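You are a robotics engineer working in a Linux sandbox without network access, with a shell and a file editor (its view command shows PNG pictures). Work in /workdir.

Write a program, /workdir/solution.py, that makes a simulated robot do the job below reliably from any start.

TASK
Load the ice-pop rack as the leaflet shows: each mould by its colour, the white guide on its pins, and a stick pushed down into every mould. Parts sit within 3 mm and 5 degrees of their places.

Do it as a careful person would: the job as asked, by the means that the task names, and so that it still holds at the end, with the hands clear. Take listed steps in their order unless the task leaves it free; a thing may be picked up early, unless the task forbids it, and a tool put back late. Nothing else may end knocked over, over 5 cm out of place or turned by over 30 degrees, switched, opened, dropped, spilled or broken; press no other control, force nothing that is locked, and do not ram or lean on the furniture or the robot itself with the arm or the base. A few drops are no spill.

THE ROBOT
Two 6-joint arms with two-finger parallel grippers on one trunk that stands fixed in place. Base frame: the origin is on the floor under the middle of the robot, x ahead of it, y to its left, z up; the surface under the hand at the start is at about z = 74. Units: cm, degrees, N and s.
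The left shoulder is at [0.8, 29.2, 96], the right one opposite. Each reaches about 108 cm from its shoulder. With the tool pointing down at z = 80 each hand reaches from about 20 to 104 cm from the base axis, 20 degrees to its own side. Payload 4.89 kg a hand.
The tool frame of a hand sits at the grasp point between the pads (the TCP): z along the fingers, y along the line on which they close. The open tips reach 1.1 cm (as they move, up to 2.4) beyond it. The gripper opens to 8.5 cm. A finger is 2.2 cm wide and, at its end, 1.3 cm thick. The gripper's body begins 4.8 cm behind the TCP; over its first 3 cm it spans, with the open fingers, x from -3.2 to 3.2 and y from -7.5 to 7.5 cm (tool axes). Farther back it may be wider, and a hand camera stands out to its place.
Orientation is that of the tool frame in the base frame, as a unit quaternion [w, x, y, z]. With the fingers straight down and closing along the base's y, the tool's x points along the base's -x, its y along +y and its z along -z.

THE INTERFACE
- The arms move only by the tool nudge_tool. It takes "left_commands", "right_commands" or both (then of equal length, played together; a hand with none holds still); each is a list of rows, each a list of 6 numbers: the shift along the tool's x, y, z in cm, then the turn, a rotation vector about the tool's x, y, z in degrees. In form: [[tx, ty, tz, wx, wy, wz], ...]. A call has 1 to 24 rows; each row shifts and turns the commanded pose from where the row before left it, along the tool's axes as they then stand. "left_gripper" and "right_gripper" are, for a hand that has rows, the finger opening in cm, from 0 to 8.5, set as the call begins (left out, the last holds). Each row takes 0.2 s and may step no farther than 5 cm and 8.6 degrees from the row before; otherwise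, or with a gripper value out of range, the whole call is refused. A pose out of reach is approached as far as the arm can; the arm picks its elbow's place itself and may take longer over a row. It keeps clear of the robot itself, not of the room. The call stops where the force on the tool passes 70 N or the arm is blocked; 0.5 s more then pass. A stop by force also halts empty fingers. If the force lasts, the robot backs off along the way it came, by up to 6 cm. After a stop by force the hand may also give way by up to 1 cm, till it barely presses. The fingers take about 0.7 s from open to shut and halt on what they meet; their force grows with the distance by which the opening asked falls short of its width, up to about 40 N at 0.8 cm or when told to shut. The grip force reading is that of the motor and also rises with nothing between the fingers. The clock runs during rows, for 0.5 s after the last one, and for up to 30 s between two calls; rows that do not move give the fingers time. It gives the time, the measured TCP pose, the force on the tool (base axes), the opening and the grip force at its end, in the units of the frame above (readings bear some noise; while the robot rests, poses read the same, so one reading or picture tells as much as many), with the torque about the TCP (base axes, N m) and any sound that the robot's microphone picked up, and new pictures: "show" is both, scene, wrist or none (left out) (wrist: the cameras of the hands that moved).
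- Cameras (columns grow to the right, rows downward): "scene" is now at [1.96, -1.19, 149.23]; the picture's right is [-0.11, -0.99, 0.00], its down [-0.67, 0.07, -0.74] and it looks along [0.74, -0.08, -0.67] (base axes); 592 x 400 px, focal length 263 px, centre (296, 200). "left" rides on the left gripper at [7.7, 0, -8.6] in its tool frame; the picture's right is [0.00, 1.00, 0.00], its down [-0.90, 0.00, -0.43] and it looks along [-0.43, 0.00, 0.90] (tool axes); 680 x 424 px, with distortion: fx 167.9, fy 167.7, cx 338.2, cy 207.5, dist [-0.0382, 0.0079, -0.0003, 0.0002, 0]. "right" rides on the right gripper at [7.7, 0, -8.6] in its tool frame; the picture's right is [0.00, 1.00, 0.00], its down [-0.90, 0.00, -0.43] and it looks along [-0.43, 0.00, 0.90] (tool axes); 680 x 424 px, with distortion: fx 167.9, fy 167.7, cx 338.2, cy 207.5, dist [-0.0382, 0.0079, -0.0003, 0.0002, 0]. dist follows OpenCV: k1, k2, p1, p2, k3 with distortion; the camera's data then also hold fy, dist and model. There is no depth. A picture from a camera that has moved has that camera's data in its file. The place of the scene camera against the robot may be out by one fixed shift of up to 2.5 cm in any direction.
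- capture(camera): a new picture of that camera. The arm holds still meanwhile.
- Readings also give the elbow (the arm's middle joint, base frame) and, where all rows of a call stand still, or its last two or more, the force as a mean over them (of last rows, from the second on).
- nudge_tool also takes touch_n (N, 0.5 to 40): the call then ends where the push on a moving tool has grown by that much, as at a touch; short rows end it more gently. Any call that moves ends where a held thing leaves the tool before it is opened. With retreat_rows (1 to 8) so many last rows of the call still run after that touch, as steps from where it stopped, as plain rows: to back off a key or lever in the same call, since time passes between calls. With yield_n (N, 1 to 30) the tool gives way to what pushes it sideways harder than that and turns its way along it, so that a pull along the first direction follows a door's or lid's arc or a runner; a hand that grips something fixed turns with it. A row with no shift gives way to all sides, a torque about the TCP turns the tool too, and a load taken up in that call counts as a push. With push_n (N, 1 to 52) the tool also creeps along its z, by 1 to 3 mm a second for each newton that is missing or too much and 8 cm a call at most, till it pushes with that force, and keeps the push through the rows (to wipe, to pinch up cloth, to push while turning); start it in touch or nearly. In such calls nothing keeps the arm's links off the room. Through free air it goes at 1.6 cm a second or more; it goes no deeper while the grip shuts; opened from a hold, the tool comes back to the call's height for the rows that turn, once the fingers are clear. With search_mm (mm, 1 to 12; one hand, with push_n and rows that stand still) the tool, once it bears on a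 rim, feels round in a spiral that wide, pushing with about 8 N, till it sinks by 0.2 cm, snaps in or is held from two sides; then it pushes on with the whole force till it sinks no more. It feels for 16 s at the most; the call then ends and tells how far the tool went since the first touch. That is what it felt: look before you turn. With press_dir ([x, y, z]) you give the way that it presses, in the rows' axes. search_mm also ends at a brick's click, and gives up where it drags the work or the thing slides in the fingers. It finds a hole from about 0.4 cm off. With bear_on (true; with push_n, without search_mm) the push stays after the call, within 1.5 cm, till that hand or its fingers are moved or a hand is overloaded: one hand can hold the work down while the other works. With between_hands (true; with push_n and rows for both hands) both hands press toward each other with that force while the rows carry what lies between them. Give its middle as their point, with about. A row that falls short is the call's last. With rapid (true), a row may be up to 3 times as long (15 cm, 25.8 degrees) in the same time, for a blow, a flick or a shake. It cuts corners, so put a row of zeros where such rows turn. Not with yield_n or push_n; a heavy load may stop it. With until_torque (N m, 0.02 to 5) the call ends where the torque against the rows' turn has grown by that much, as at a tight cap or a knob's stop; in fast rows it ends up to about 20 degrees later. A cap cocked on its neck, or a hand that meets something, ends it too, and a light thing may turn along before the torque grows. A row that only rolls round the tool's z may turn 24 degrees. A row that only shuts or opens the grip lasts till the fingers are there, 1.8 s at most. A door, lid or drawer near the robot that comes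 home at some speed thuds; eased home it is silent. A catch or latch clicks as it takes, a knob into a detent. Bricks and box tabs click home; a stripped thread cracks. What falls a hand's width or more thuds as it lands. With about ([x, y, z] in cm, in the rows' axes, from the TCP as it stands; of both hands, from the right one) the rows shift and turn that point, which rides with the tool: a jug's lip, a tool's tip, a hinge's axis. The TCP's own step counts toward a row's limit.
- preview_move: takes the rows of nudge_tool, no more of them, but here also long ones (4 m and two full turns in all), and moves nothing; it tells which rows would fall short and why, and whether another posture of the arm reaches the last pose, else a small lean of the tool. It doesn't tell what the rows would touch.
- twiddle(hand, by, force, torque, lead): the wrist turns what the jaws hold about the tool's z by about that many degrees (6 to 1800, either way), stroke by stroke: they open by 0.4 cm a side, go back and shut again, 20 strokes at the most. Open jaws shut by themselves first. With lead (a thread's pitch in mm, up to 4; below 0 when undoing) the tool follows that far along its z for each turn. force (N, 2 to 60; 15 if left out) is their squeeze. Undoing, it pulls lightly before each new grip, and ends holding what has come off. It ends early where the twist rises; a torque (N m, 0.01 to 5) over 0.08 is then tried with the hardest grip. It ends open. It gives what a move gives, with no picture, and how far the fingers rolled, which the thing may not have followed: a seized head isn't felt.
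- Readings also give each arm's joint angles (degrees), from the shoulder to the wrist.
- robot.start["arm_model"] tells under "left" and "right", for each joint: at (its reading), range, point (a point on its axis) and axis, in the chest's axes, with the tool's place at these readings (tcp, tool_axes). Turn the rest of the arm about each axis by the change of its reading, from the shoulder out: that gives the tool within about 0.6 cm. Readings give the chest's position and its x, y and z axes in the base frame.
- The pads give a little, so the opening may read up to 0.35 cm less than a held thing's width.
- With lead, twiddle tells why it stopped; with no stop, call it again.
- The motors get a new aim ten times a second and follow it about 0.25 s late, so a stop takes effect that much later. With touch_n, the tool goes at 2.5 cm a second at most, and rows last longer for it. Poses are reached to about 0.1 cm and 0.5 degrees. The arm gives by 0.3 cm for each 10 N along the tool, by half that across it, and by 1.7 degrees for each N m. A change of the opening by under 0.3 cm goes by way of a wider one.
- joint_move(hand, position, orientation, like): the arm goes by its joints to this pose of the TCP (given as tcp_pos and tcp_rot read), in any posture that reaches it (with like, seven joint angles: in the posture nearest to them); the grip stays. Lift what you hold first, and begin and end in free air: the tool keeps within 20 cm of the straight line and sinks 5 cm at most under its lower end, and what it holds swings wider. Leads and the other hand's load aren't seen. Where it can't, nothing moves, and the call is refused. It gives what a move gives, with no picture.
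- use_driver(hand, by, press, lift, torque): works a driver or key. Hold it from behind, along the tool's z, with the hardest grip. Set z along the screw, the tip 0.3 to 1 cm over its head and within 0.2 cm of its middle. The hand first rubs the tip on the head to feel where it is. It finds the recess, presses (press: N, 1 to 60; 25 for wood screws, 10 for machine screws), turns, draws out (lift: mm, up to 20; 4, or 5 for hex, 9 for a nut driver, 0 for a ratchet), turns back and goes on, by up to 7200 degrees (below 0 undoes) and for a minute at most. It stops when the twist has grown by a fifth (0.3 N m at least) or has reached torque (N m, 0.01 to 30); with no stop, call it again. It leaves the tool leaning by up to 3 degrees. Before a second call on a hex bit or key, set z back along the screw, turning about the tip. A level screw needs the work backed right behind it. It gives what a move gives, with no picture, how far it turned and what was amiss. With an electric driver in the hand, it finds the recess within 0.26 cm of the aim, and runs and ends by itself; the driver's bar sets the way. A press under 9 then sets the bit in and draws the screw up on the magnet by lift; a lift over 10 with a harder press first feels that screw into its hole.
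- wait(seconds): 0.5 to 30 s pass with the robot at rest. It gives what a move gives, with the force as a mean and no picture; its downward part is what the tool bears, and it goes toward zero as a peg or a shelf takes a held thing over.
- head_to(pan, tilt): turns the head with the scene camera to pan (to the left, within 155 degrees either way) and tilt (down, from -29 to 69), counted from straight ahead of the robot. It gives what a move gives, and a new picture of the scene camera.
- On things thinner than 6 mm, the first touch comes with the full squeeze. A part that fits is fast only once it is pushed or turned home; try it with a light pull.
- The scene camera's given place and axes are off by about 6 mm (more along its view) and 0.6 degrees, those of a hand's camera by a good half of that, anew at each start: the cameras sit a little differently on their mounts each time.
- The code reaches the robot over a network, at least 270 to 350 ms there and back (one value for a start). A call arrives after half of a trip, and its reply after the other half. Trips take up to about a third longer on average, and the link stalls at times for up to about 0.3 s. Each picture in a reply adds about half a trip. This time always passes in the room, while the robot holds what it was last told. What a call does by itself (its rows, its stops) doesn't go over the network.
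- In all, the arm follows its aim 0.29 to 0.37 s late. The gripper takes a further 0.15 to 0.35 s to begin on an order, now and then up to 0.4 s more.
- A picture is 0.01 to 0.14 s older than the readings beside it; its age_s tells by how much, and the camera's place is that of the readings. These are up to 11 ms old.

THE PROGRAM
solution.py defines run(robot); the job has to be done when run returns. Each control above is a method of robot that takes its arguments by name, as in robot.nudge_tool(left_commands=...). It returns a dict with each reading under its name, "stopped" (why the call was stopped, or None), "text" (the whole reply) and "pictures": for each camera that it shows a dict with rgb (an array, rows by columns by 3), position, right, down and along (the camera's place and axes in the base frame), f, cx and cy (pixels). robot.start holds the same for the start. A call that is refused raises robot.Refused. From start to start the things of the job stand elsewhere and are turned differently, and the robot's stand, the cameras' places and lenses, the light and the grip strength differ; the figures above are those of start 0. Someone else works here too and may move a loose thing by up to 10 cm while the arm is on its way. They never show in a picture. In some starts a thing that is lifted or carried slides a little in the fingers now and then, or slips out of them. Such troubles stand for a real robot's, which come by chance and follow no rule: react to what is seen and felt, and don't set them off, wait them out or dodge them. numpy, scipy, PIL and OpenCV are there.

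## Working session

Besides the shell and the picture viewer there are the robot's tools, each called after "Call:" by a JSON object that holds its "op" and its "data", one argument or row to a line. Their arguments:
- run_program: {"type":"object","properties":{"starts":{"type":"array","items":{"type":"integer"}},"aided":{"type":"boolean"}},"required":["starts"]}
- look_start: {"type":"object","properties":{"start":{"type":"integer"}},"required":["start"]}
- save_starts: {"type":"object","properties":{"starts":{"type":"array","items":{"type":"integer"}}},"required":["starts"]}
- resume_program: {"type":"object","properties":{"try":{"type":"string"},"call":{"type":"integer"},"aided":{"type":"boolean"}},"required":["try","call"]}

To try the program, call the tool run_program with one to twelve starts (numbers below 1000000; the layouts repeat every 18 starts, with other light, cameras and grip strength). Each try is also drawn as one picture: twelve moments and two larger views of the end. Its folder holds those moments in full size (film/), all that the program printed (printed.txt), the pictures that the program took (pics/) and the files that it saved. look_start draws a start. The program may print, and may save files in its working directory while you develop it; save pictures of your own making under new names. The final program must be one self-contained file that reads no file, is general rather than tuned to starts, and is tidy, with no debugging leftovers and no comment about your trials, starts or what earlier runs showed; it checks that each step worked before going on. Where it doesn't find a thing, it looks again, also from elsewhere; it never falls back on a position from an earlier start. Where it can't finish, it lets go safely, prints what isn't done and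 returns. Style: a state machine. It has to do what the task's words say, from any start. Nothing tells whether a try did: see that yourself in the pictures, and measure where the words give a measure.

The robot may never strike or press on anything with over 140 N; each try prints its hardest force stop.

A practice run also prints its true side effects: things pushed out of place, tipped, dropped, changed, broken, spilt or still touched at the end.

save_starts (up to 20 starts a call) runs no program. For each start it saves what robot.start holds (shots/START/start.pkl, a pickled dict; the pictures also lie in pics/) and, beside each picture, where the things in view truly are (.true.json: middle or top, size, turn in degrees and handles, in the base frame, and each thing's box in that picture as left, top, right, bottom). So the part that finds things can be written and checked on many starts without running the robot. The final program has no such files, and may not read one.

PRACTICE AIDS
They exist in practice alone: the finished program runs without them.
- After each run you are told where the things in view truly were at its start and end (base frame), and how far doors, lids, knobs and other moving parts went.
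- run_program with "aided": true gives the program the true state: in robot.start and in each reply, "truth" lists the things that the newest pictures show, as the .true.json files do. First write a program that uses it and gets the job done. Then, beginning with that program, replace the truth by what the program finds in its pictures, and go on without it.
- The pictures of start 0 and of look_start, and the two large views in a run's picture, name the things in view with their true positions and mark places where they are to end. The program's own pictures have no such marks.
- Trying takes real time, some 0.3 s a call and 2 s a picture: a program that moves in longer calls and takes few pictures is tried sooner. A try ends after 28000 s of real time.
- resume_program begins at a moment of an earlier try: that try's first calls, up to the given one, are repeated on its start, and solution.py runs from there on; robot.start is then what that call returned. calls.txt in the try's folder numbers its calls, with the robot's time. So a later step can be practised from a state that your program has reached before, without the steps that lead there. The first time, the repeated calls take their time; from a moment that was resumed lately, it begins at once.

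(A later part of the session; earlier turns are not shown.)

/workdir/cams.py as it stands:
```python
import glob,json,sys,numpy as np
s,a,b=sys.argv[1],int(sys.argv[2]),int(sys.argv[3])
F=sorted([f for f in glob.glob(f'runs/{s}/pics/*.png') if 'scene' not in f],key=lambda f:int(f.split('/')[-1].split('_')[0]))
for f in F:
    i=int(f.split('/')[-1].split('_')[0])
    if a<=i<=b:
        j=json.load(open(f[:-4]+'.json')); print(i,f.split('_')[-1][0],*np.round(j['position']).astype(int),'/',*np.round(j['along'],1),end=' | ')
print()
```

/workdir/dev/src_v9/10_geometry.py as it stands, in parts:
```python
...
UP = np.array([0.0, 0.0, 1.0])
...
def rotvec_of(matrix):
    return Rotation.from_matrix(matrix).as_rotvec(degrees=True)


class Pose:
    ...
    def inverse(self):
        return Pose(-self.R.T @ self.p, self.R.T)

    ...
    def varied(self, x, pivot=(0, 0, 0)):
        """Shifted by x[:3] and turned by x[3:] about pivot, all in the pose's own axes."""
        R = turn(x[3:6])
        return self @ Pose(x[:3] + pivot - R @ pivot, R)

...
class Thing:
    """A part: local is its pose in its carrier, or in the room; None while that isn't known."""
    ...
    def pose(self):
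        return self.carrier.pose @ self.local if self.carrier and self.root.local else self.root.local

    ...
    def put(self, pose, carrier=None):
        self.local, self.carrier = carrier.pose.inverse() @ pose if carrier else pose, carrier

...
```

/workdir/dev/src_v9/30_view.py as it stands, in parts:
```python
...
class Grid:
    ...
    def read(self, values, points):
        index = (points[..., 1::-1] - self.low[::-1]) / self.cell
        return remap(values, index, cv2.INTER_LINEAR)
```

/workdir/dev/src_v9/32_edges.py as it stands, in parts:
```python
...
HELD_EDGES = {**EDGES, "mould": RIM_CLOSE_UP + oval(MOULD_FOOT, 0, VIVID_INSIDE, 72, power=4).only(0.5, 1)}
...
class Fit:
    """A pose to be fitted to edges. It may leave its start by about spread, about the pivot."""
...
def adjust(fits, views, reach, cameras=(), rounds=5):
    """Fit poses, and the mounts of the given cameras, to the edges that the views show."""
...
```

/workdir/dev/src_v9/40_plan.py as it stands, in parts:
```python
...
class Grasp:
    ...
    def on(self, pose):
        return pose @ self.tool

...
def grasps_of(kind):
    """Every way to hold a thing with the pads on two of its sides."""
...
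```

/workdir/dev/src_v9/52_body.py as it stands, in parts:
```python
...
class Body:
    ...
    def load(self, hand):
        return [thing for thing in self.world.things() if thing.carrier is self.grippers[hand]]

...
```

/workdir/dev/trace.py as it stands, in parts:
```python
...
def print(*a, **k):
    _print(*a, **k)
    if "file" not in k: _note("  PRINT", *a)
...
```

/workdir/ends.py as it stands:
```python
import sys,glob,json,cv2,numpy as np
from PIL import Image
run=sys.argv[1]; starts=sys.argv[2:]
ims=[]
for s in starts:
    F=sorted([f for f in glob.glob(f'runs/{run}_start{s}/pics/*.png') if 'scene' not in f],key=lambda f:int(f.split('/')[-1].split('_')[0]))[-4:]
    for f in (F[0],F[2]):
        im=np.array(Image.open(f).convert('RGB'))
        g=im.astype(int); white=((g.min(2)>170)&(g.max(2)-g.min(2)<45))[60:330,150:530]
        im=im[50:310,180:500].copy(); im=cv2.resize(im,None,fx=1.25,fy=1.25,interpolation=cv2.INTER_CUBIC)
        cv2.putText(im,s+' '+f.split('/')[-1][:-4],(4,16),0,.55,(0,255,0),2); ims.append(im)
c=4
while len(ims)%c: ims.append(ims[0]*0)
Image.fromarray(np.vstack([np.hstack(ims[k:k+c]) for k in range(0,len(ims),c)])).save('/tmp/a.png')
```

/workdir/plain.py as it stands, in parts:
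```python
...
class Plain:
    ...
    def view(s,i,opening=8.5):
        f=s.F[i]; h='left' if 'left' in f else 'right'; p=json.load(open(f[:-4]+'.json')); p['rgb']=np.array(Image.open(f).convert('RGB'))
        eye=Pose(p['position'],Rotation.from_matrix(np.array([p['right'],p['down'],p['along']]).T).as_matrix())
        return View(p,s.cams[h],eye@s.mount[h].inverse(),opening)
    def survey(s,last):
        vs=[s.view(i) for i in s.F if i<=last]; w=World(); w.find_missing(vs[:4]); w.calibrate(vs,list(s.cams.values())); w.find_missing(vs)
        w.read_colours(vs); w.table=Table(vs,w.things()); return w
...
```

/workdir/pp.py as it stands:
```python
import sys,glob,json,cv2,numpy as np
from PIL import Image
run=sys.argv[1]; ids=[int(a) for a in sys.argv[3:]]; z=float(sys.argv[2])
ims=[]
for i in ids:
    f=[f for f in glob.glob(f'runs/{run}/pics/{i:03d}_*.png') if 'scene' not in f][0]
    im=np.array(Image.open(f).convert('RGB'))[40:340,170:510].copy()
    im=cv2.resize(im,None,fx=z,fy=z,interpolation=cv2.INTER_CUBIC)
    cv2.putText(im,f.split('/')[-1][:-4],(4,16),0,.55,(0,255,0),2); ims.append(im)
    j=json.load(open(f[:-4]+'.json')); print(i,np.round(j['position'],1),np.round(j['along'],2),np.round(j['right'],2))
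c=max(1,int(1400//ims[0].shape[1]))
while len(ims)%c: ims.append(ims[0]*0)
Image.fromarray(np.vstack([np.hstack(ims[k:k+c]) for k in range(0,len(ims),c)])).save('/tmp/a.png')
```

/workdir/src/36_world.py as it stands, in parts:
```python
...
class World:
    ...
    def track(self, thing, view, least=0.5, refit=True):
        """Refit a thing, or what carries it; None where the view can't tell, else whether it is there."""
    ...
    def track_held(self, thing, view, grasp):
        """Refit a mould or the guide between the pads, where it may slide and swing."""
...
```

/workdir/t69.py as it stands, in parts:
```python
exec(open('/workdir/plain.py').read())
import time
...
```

View /tmp/va.png

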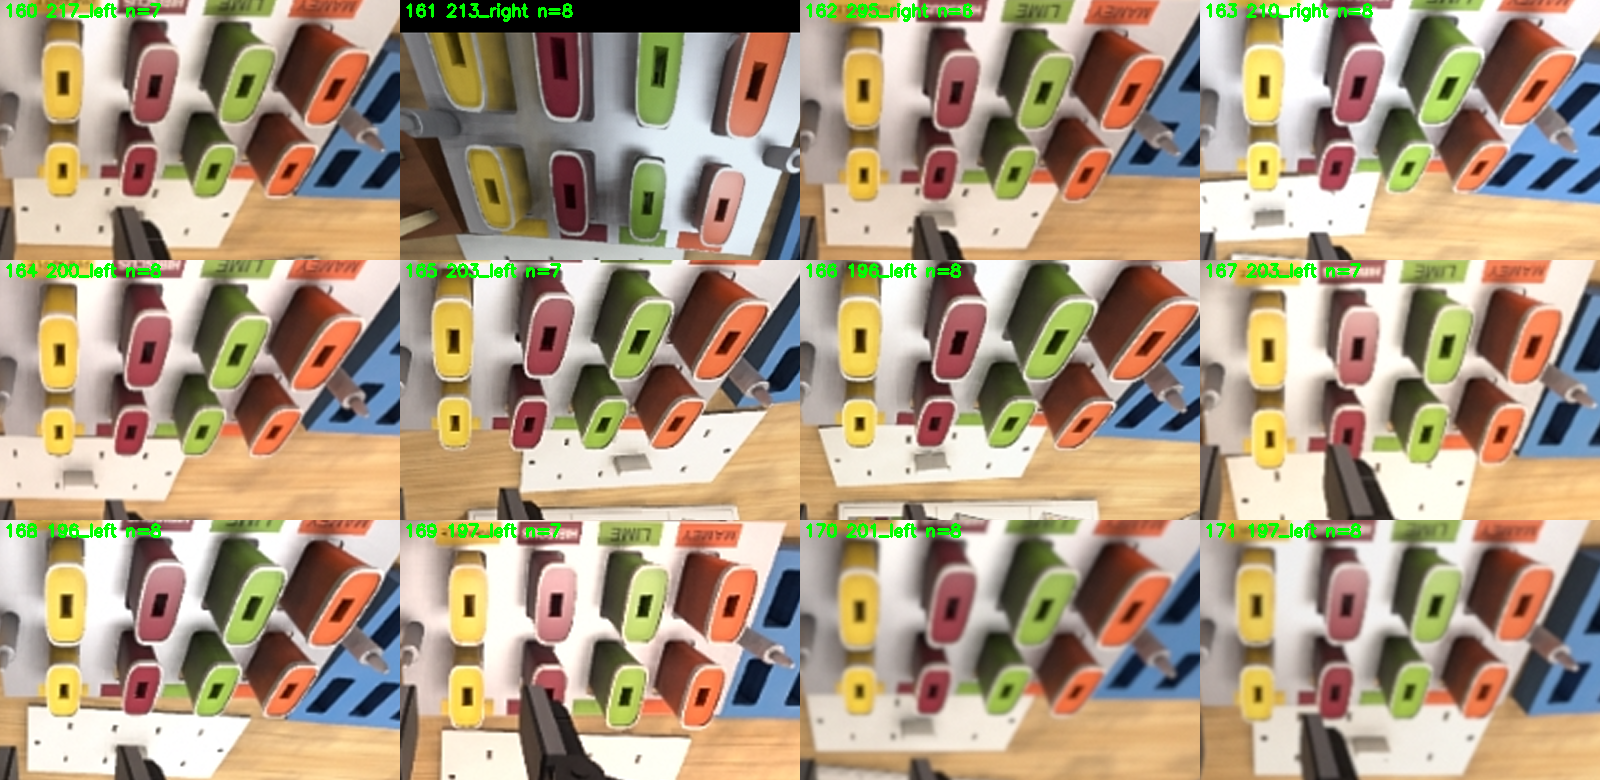

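View /tmp/vb.png

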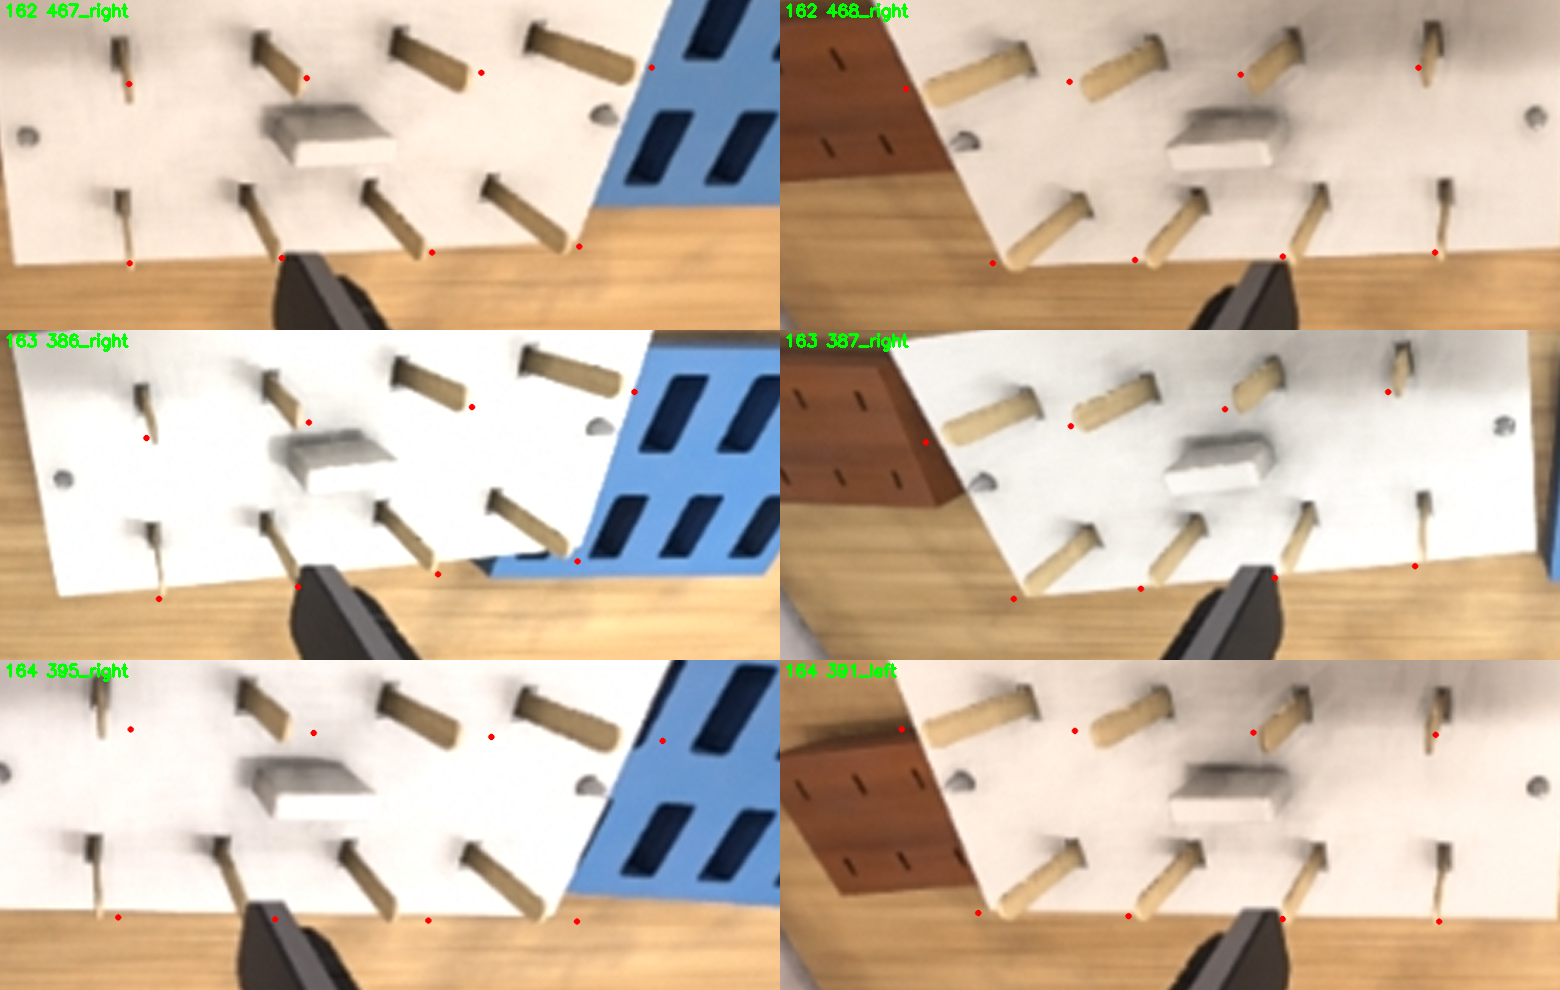

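View /tmp/a162.png

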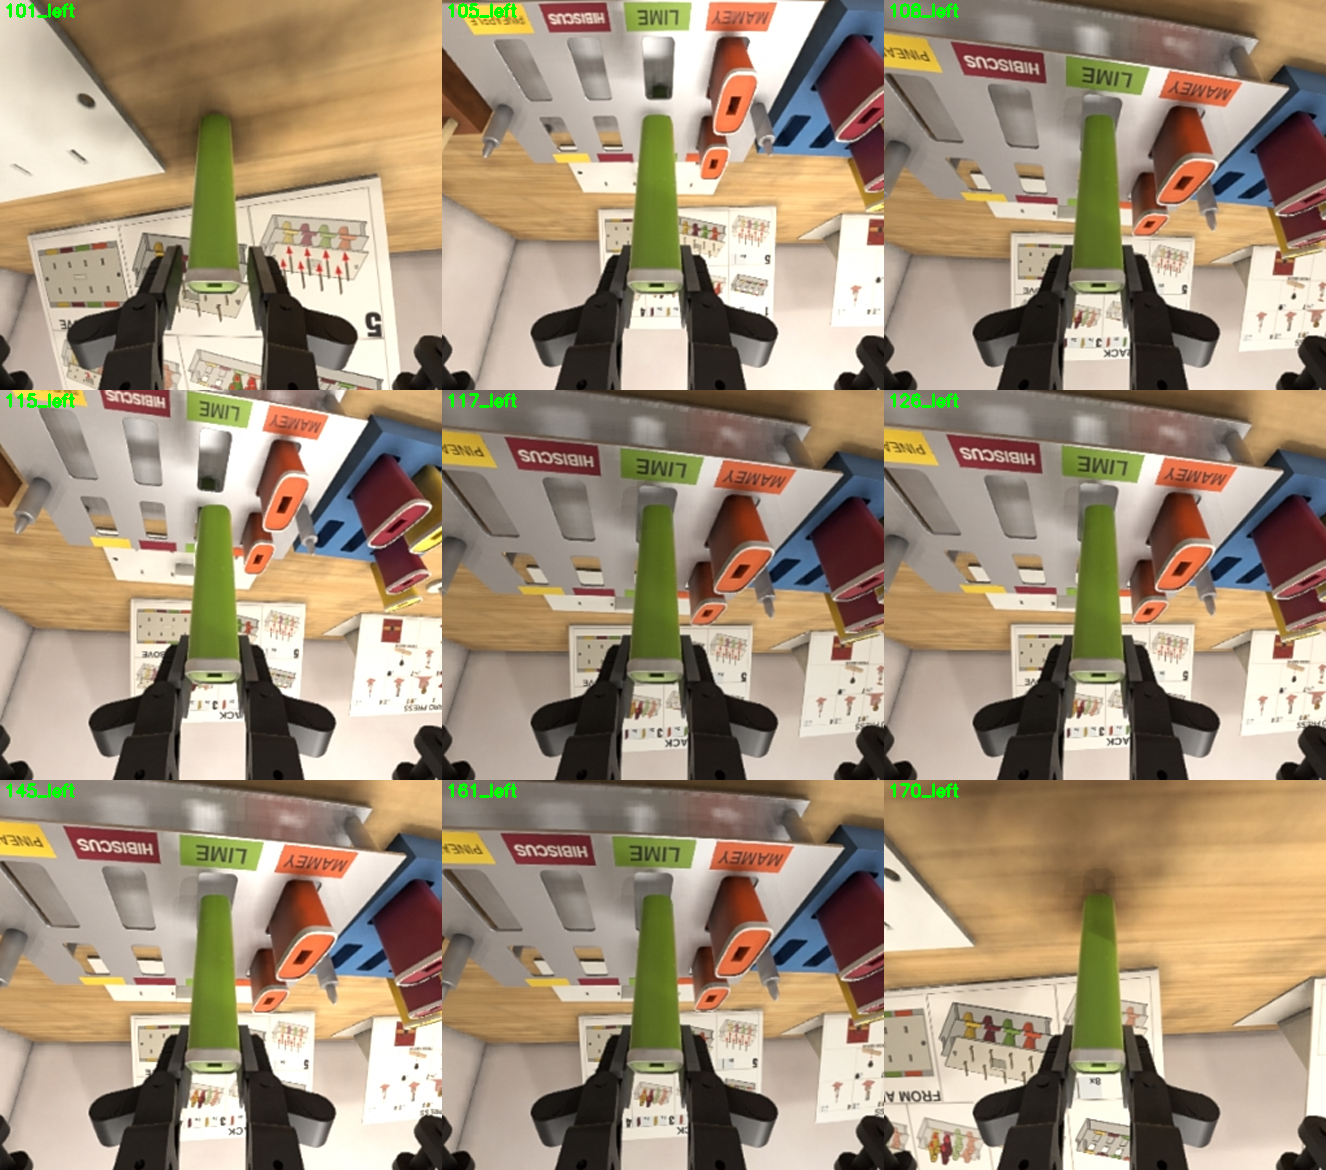

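```bash
cd /workdir; export OMP_NUM_THREADS=1; python3 cams.py 032_start164 170 250; cat > t70.py <<'E'
exec(open('/workdir/plain.py').read())
P=Plain('032_start162'); w=P.survey(21)
m=min(w.moulds,key=lambda m:math.dist(m.pose.p[:2],(99.6,-2.2))); print(m.name,m.pose.p,m.pose.yaw)
for i in (96,97,101): print(i,w.track(m,P.view(i,3.7)),np.round(m.pose.p,2),round(m.pose.yaw,1))
def tool(i):
    v=P.view(i); return v.nominal@P.mount['left'].inverse()
T=tool(101)
g=min((g for g in grasps_of('mould') if g.hand=='left'),key=lambda g:np.linalg.norm(rotvec_of(g.on(m.pose).R.T@T.R))+np.linalg.norm(g.on(m.pose).p-T.p))
print('grasp',g.cost,np.round(g.tool.R[:,2],2),g.low)
gr=Thing('gripper',T); m.local,m.carrier=g.tool.inverse(),gr; L0=m.local
for i in (105,108,115,117,124,126):
    gr.put(tool(i)); v=P.view(i,2.3)
    across=np.abs(g.tool.R[:,1])>0.7; spread=np.r_[np.where(across,0.1,0.5),np.where(across,4.0,0.7)]
    out=[]
    for a in (-10,-8,-4,0,4,8,10):
        f=Fit(HELD_EDGES['mould'],(gr.pose@L0).varied(np.r_[0,0,0,a*UP],g.grip*UP),spread,pivot=g.grip*UP); adjust([f],[v],0.3,rounds=3); out.append('%d:%.2f/%d'%(a,f.support,f.sought))
    r=w.track_held(m,v,g); d=L0.inverse()@m.local
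    print(i,r,np.round(d.p,2),np.round(rotvec_of(d.R),1),*out)
E
time python3 t70.py
```

```text
170 l 63 -21 103 / 0.6 -0.0 -0.8 | 172 l 63 -21 97 / 0.6 -0.0 -0.8 | 180 l 63 -21 103 / 0.6 -0.0 -0.8 | 181 l 73 18 101 / 0.8 -0.1 -0.6 | 182 l 74 18 94 / 0.8 -0.1 -0.6 | 186 l 74 18 88 / 0.8 -0.1 -0.6 | 190 l 62 -27 102 / 0.8 -0.0 -0.6 | 192 l 62 -27 95 / 0.8 -0.0 -0.6 | 200 l 62 -26 101 / 0.8 -0.0 -0.6 | 202 r 88 -25 97 / 0.6 -0.0 -0.8 | 203 r 88 -25 91 / 0.6 -0.0 -0.8 | 207 r 88 -25 85 / 0.6 -0.0 -0.8 | 213 r 90 -29 100 / 0.8 0.0 -0.6 | 214 r 85 -38 103 / 0.6 0.0 -0.8 | 215 r 79 -22 103 / 0.6 0.0 -0.8 | 216 r 84 -13 100 / 0.8 -0.0 -0.6 | 217 r 88 -25 98 / 0.6 -0.0 -0.8 | 218 r 88 -25 92 / 0.6 -0.0 -0.8 | 222 r 88 -25 85 / 0.6 -0.0 -0.8 | 226 r 67 -18 98 / 0.6 -0.0 -0.8 | 228 r 67 -19 98 / 0.6 -0.0 -0.8 | 240 r 67 -19 98 / 0.6 -0.0 -0.8 | 241 r 76 -40 111 / 0.4 0.0 -0.9 | 242 r 76 -40 101 / 0.4 0.0 -0.9 | 246 r 76 -40 95 / 0.4 0.0 -0.9 | 250 r 66 -25 111 / 0.4 -0.0 -0.9 | 
lime mould [99.61 -2.18 73.96] 165.1670660382842
96 True [99.61 -2.25 73.96] 165.8
97 True [99.61 -2.19 73.96] 165.1
101 True [99.32 -2.13 73.96] 164.3
grasp 5.2 [-0.64  0.   -0.77] False
105 True [ 0.73 -0.05  0.84] [-0.7 -0.5  2. ] -10:0.67/36 -8:0.76/34 -4:0.87/31 0:0.82/34 4:0.64/39 8:0.58/43 10:0.63/35
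108 True [ 0.73 -0.07  0.82] [-0.8 -0.9  2. ] -10:0.58/36 -8:0.74/35 -4:0.90/31 0:0.82/34 4:0.64/39 8:0.62/40 10:0.54/39
115 True [ 0.75 -0.05  0.92] [-1.2  0.8  2.2] -10:0.51/37 -8:0.66/35 -4:0.84/32 0:0.76/34 4:0.64/39 8:0.67/39 10:0.55/42
117 True [ 1.49 -0.1   1.85] [-1.3  1.9  2.5] -10:0.53/36 -8:0.77/35 -4:0.90/31 0:0.74/35 4:0.64/39 8:0.60/40 10:0.46/39
124 True [ 1.09 -0.06  1.46] [-1.2  4.5  2.6] -10:0.54/37 -8:0.69/35 -4:0.81/31 0:0.76/34 4:0.65/40 8:0.32/44 10:0.55/40
126 True [ 1.4  -0.1   1.86] [-1.4  5.3  2.6] -10:0.58/36 -8:0.69/35 -4:0.81/31 0:0.76/34 4:0.64/39 8:0.64/39 10:0.57/37
real	0m50.794s
user	0m49.918s
sys	0m0.618s
```

```bash
cd /workdir; python3 pp.py 032_start164 1.0 202 203 207 213 215 217 218 222 > /dev/null; cp /tmp/a.png /tmp/a164.png; python3 - <<'E'
import json
for i in (96,97,101,105,108,115,117):
    j=json.load(open(f'/workdir/runs/032_start162/pics/{i:03d}_left.json')); print(i,[round(v,2) for v in j['position']],[round(v,3) for v in j['right']],[round(v,3) for v in j['along']])
E
```

```text
96 [88.17, 0.89, 98.44] [0.255, 0.967, 0.001] [0.878, -0.231, -0.418]
97 [88.2, 0.66, 91.24] [0.246, 0.969, 0.001] [0.881, -0.223, -0.418]
101 [88.34, 0.71, 85.1] [0.257, 0.966, 0.001] [0.88, -0.234, -0.414]
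105 [61.71, -19.25, 98.6] [-0.036, 0.999, 0.001] [0.91, 0.033, -0.414]
108 [61.83, -20.89, 92.4] [-0.175, 0.985, 0.011] [0.892, 0.163, -0.422]
115 [61.98, -20.96, 98.8] [-0.175, 0.984, 0.022] [0.889, 0.168, -0.427]
117 [61.82, -20.98, 92.37] [-0.166, 0.985, 0.039] [0.891, 0.167, -0.422]
```

View /tmp/a164.png

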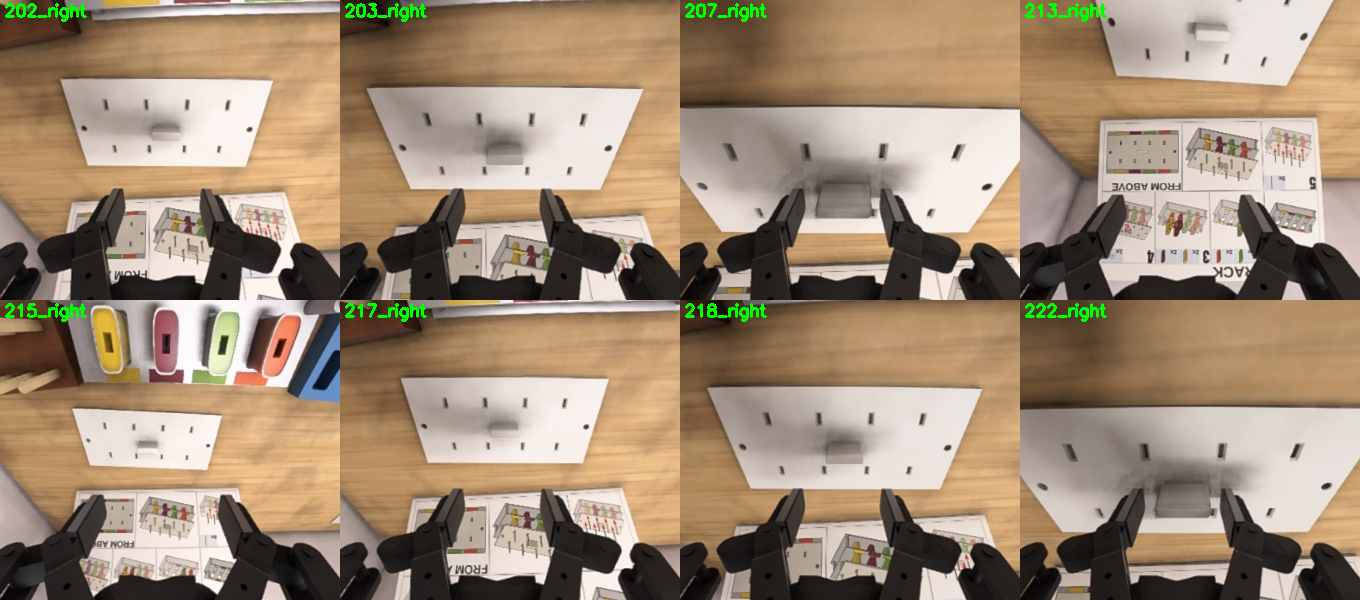

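```bash
cd /workdir; cmp solution.py runs/032_start171/solution.py && echo same; grep -n -i -E "open\(|pickle|truth|aided|imwrite|\.save|TODO|debug|trial [0-9]|start [0-9]" solution.py; grep -n "^import\|^from" solution.py; python3 ends.py 030 148 149 150 151 152 153 155 156 158 159; cp /tmp/a.png /tmp/e030.png; tail -qn1 runs/030_start*/printed.txt
```

```text
same
6:import collections
7:import functools
8:import itertools
9:import math
10:from dataclasses import dataclass, field, replace
11:from enum import Enum
13:import cv2
14:import numpy as np
15:from scipy import fft, ndimage
16:from scipy.spatial.transform import Rotation
The rack is loaded.
The rack is loaded.
The rack is loaded.
The rack is loaded.
The rack is loaded.
The rack is loaded.
Not in the rack: 1 x stick.
The rack is loaded.
The rack is loaded.
Not in the rack: 1 x hibiscus mould, 1 x guide, 8 x stick.
The rack is loaded.
The rack is loaded.
```

View /tmp/e030.png

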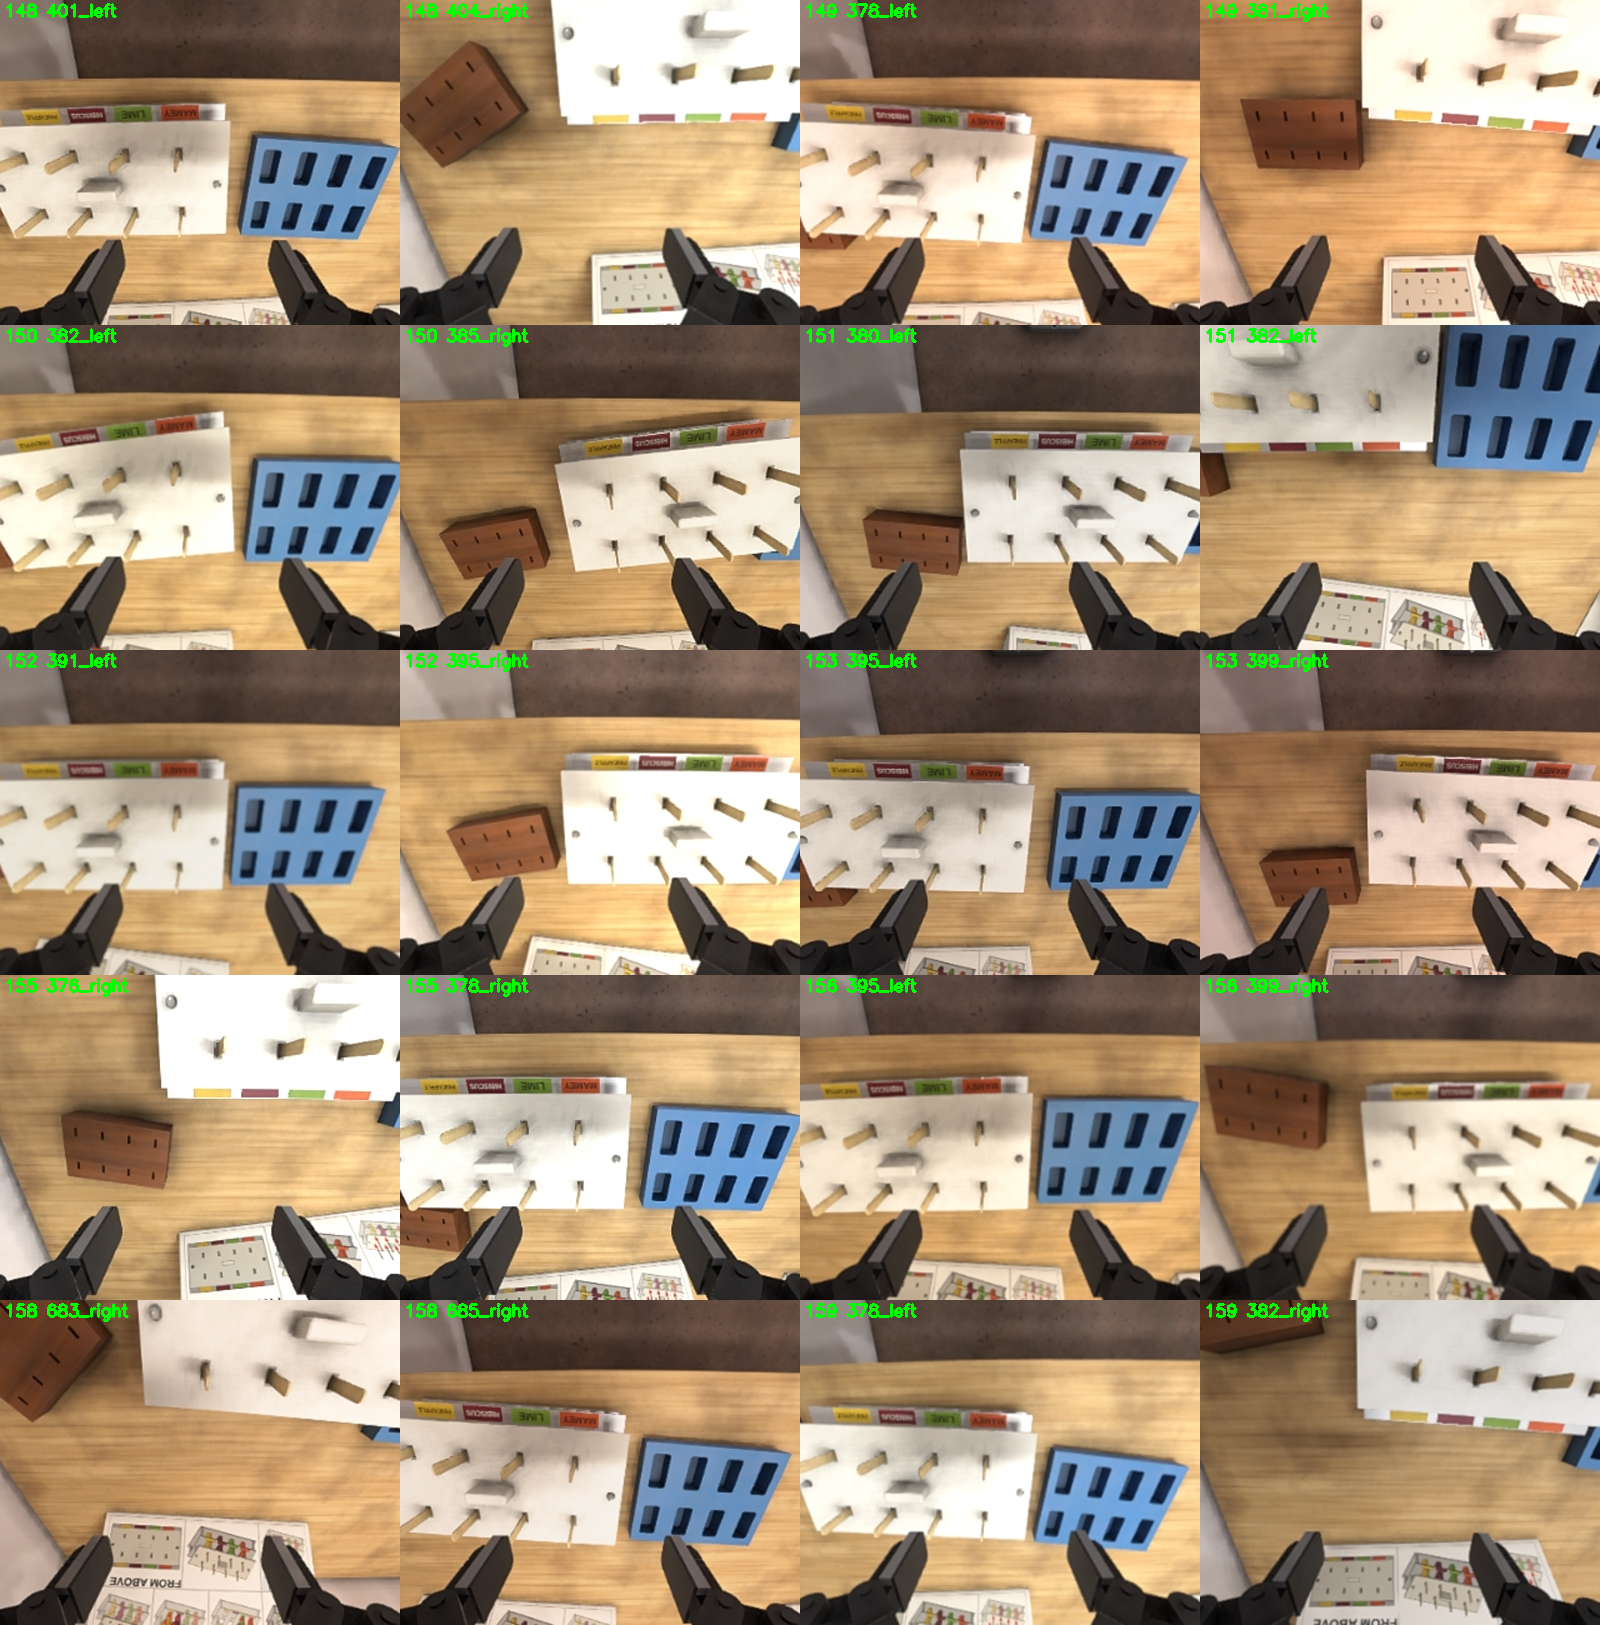

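View /workdir/runs/032_start162/film.png

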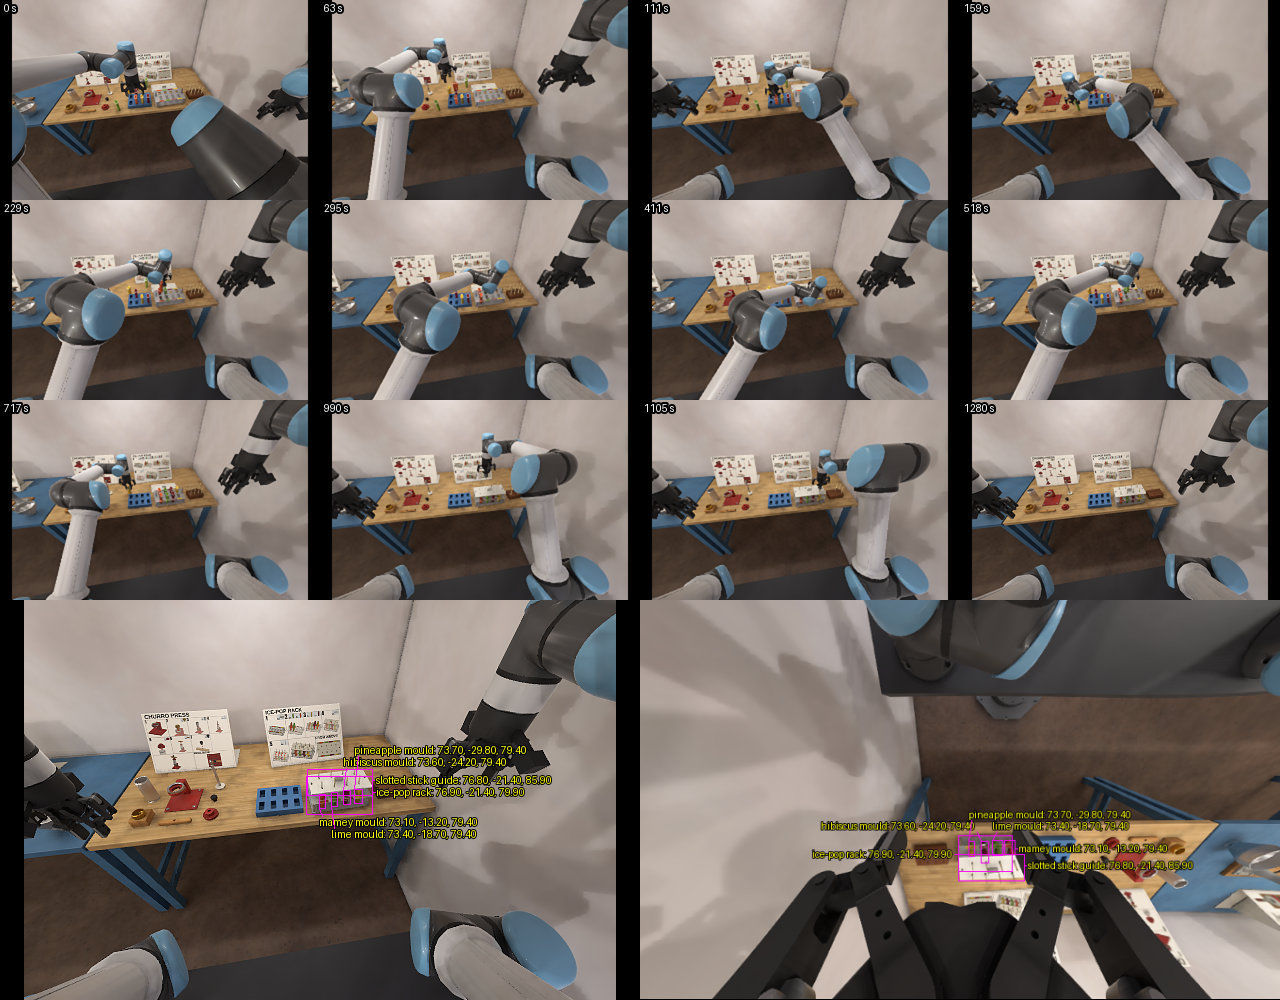

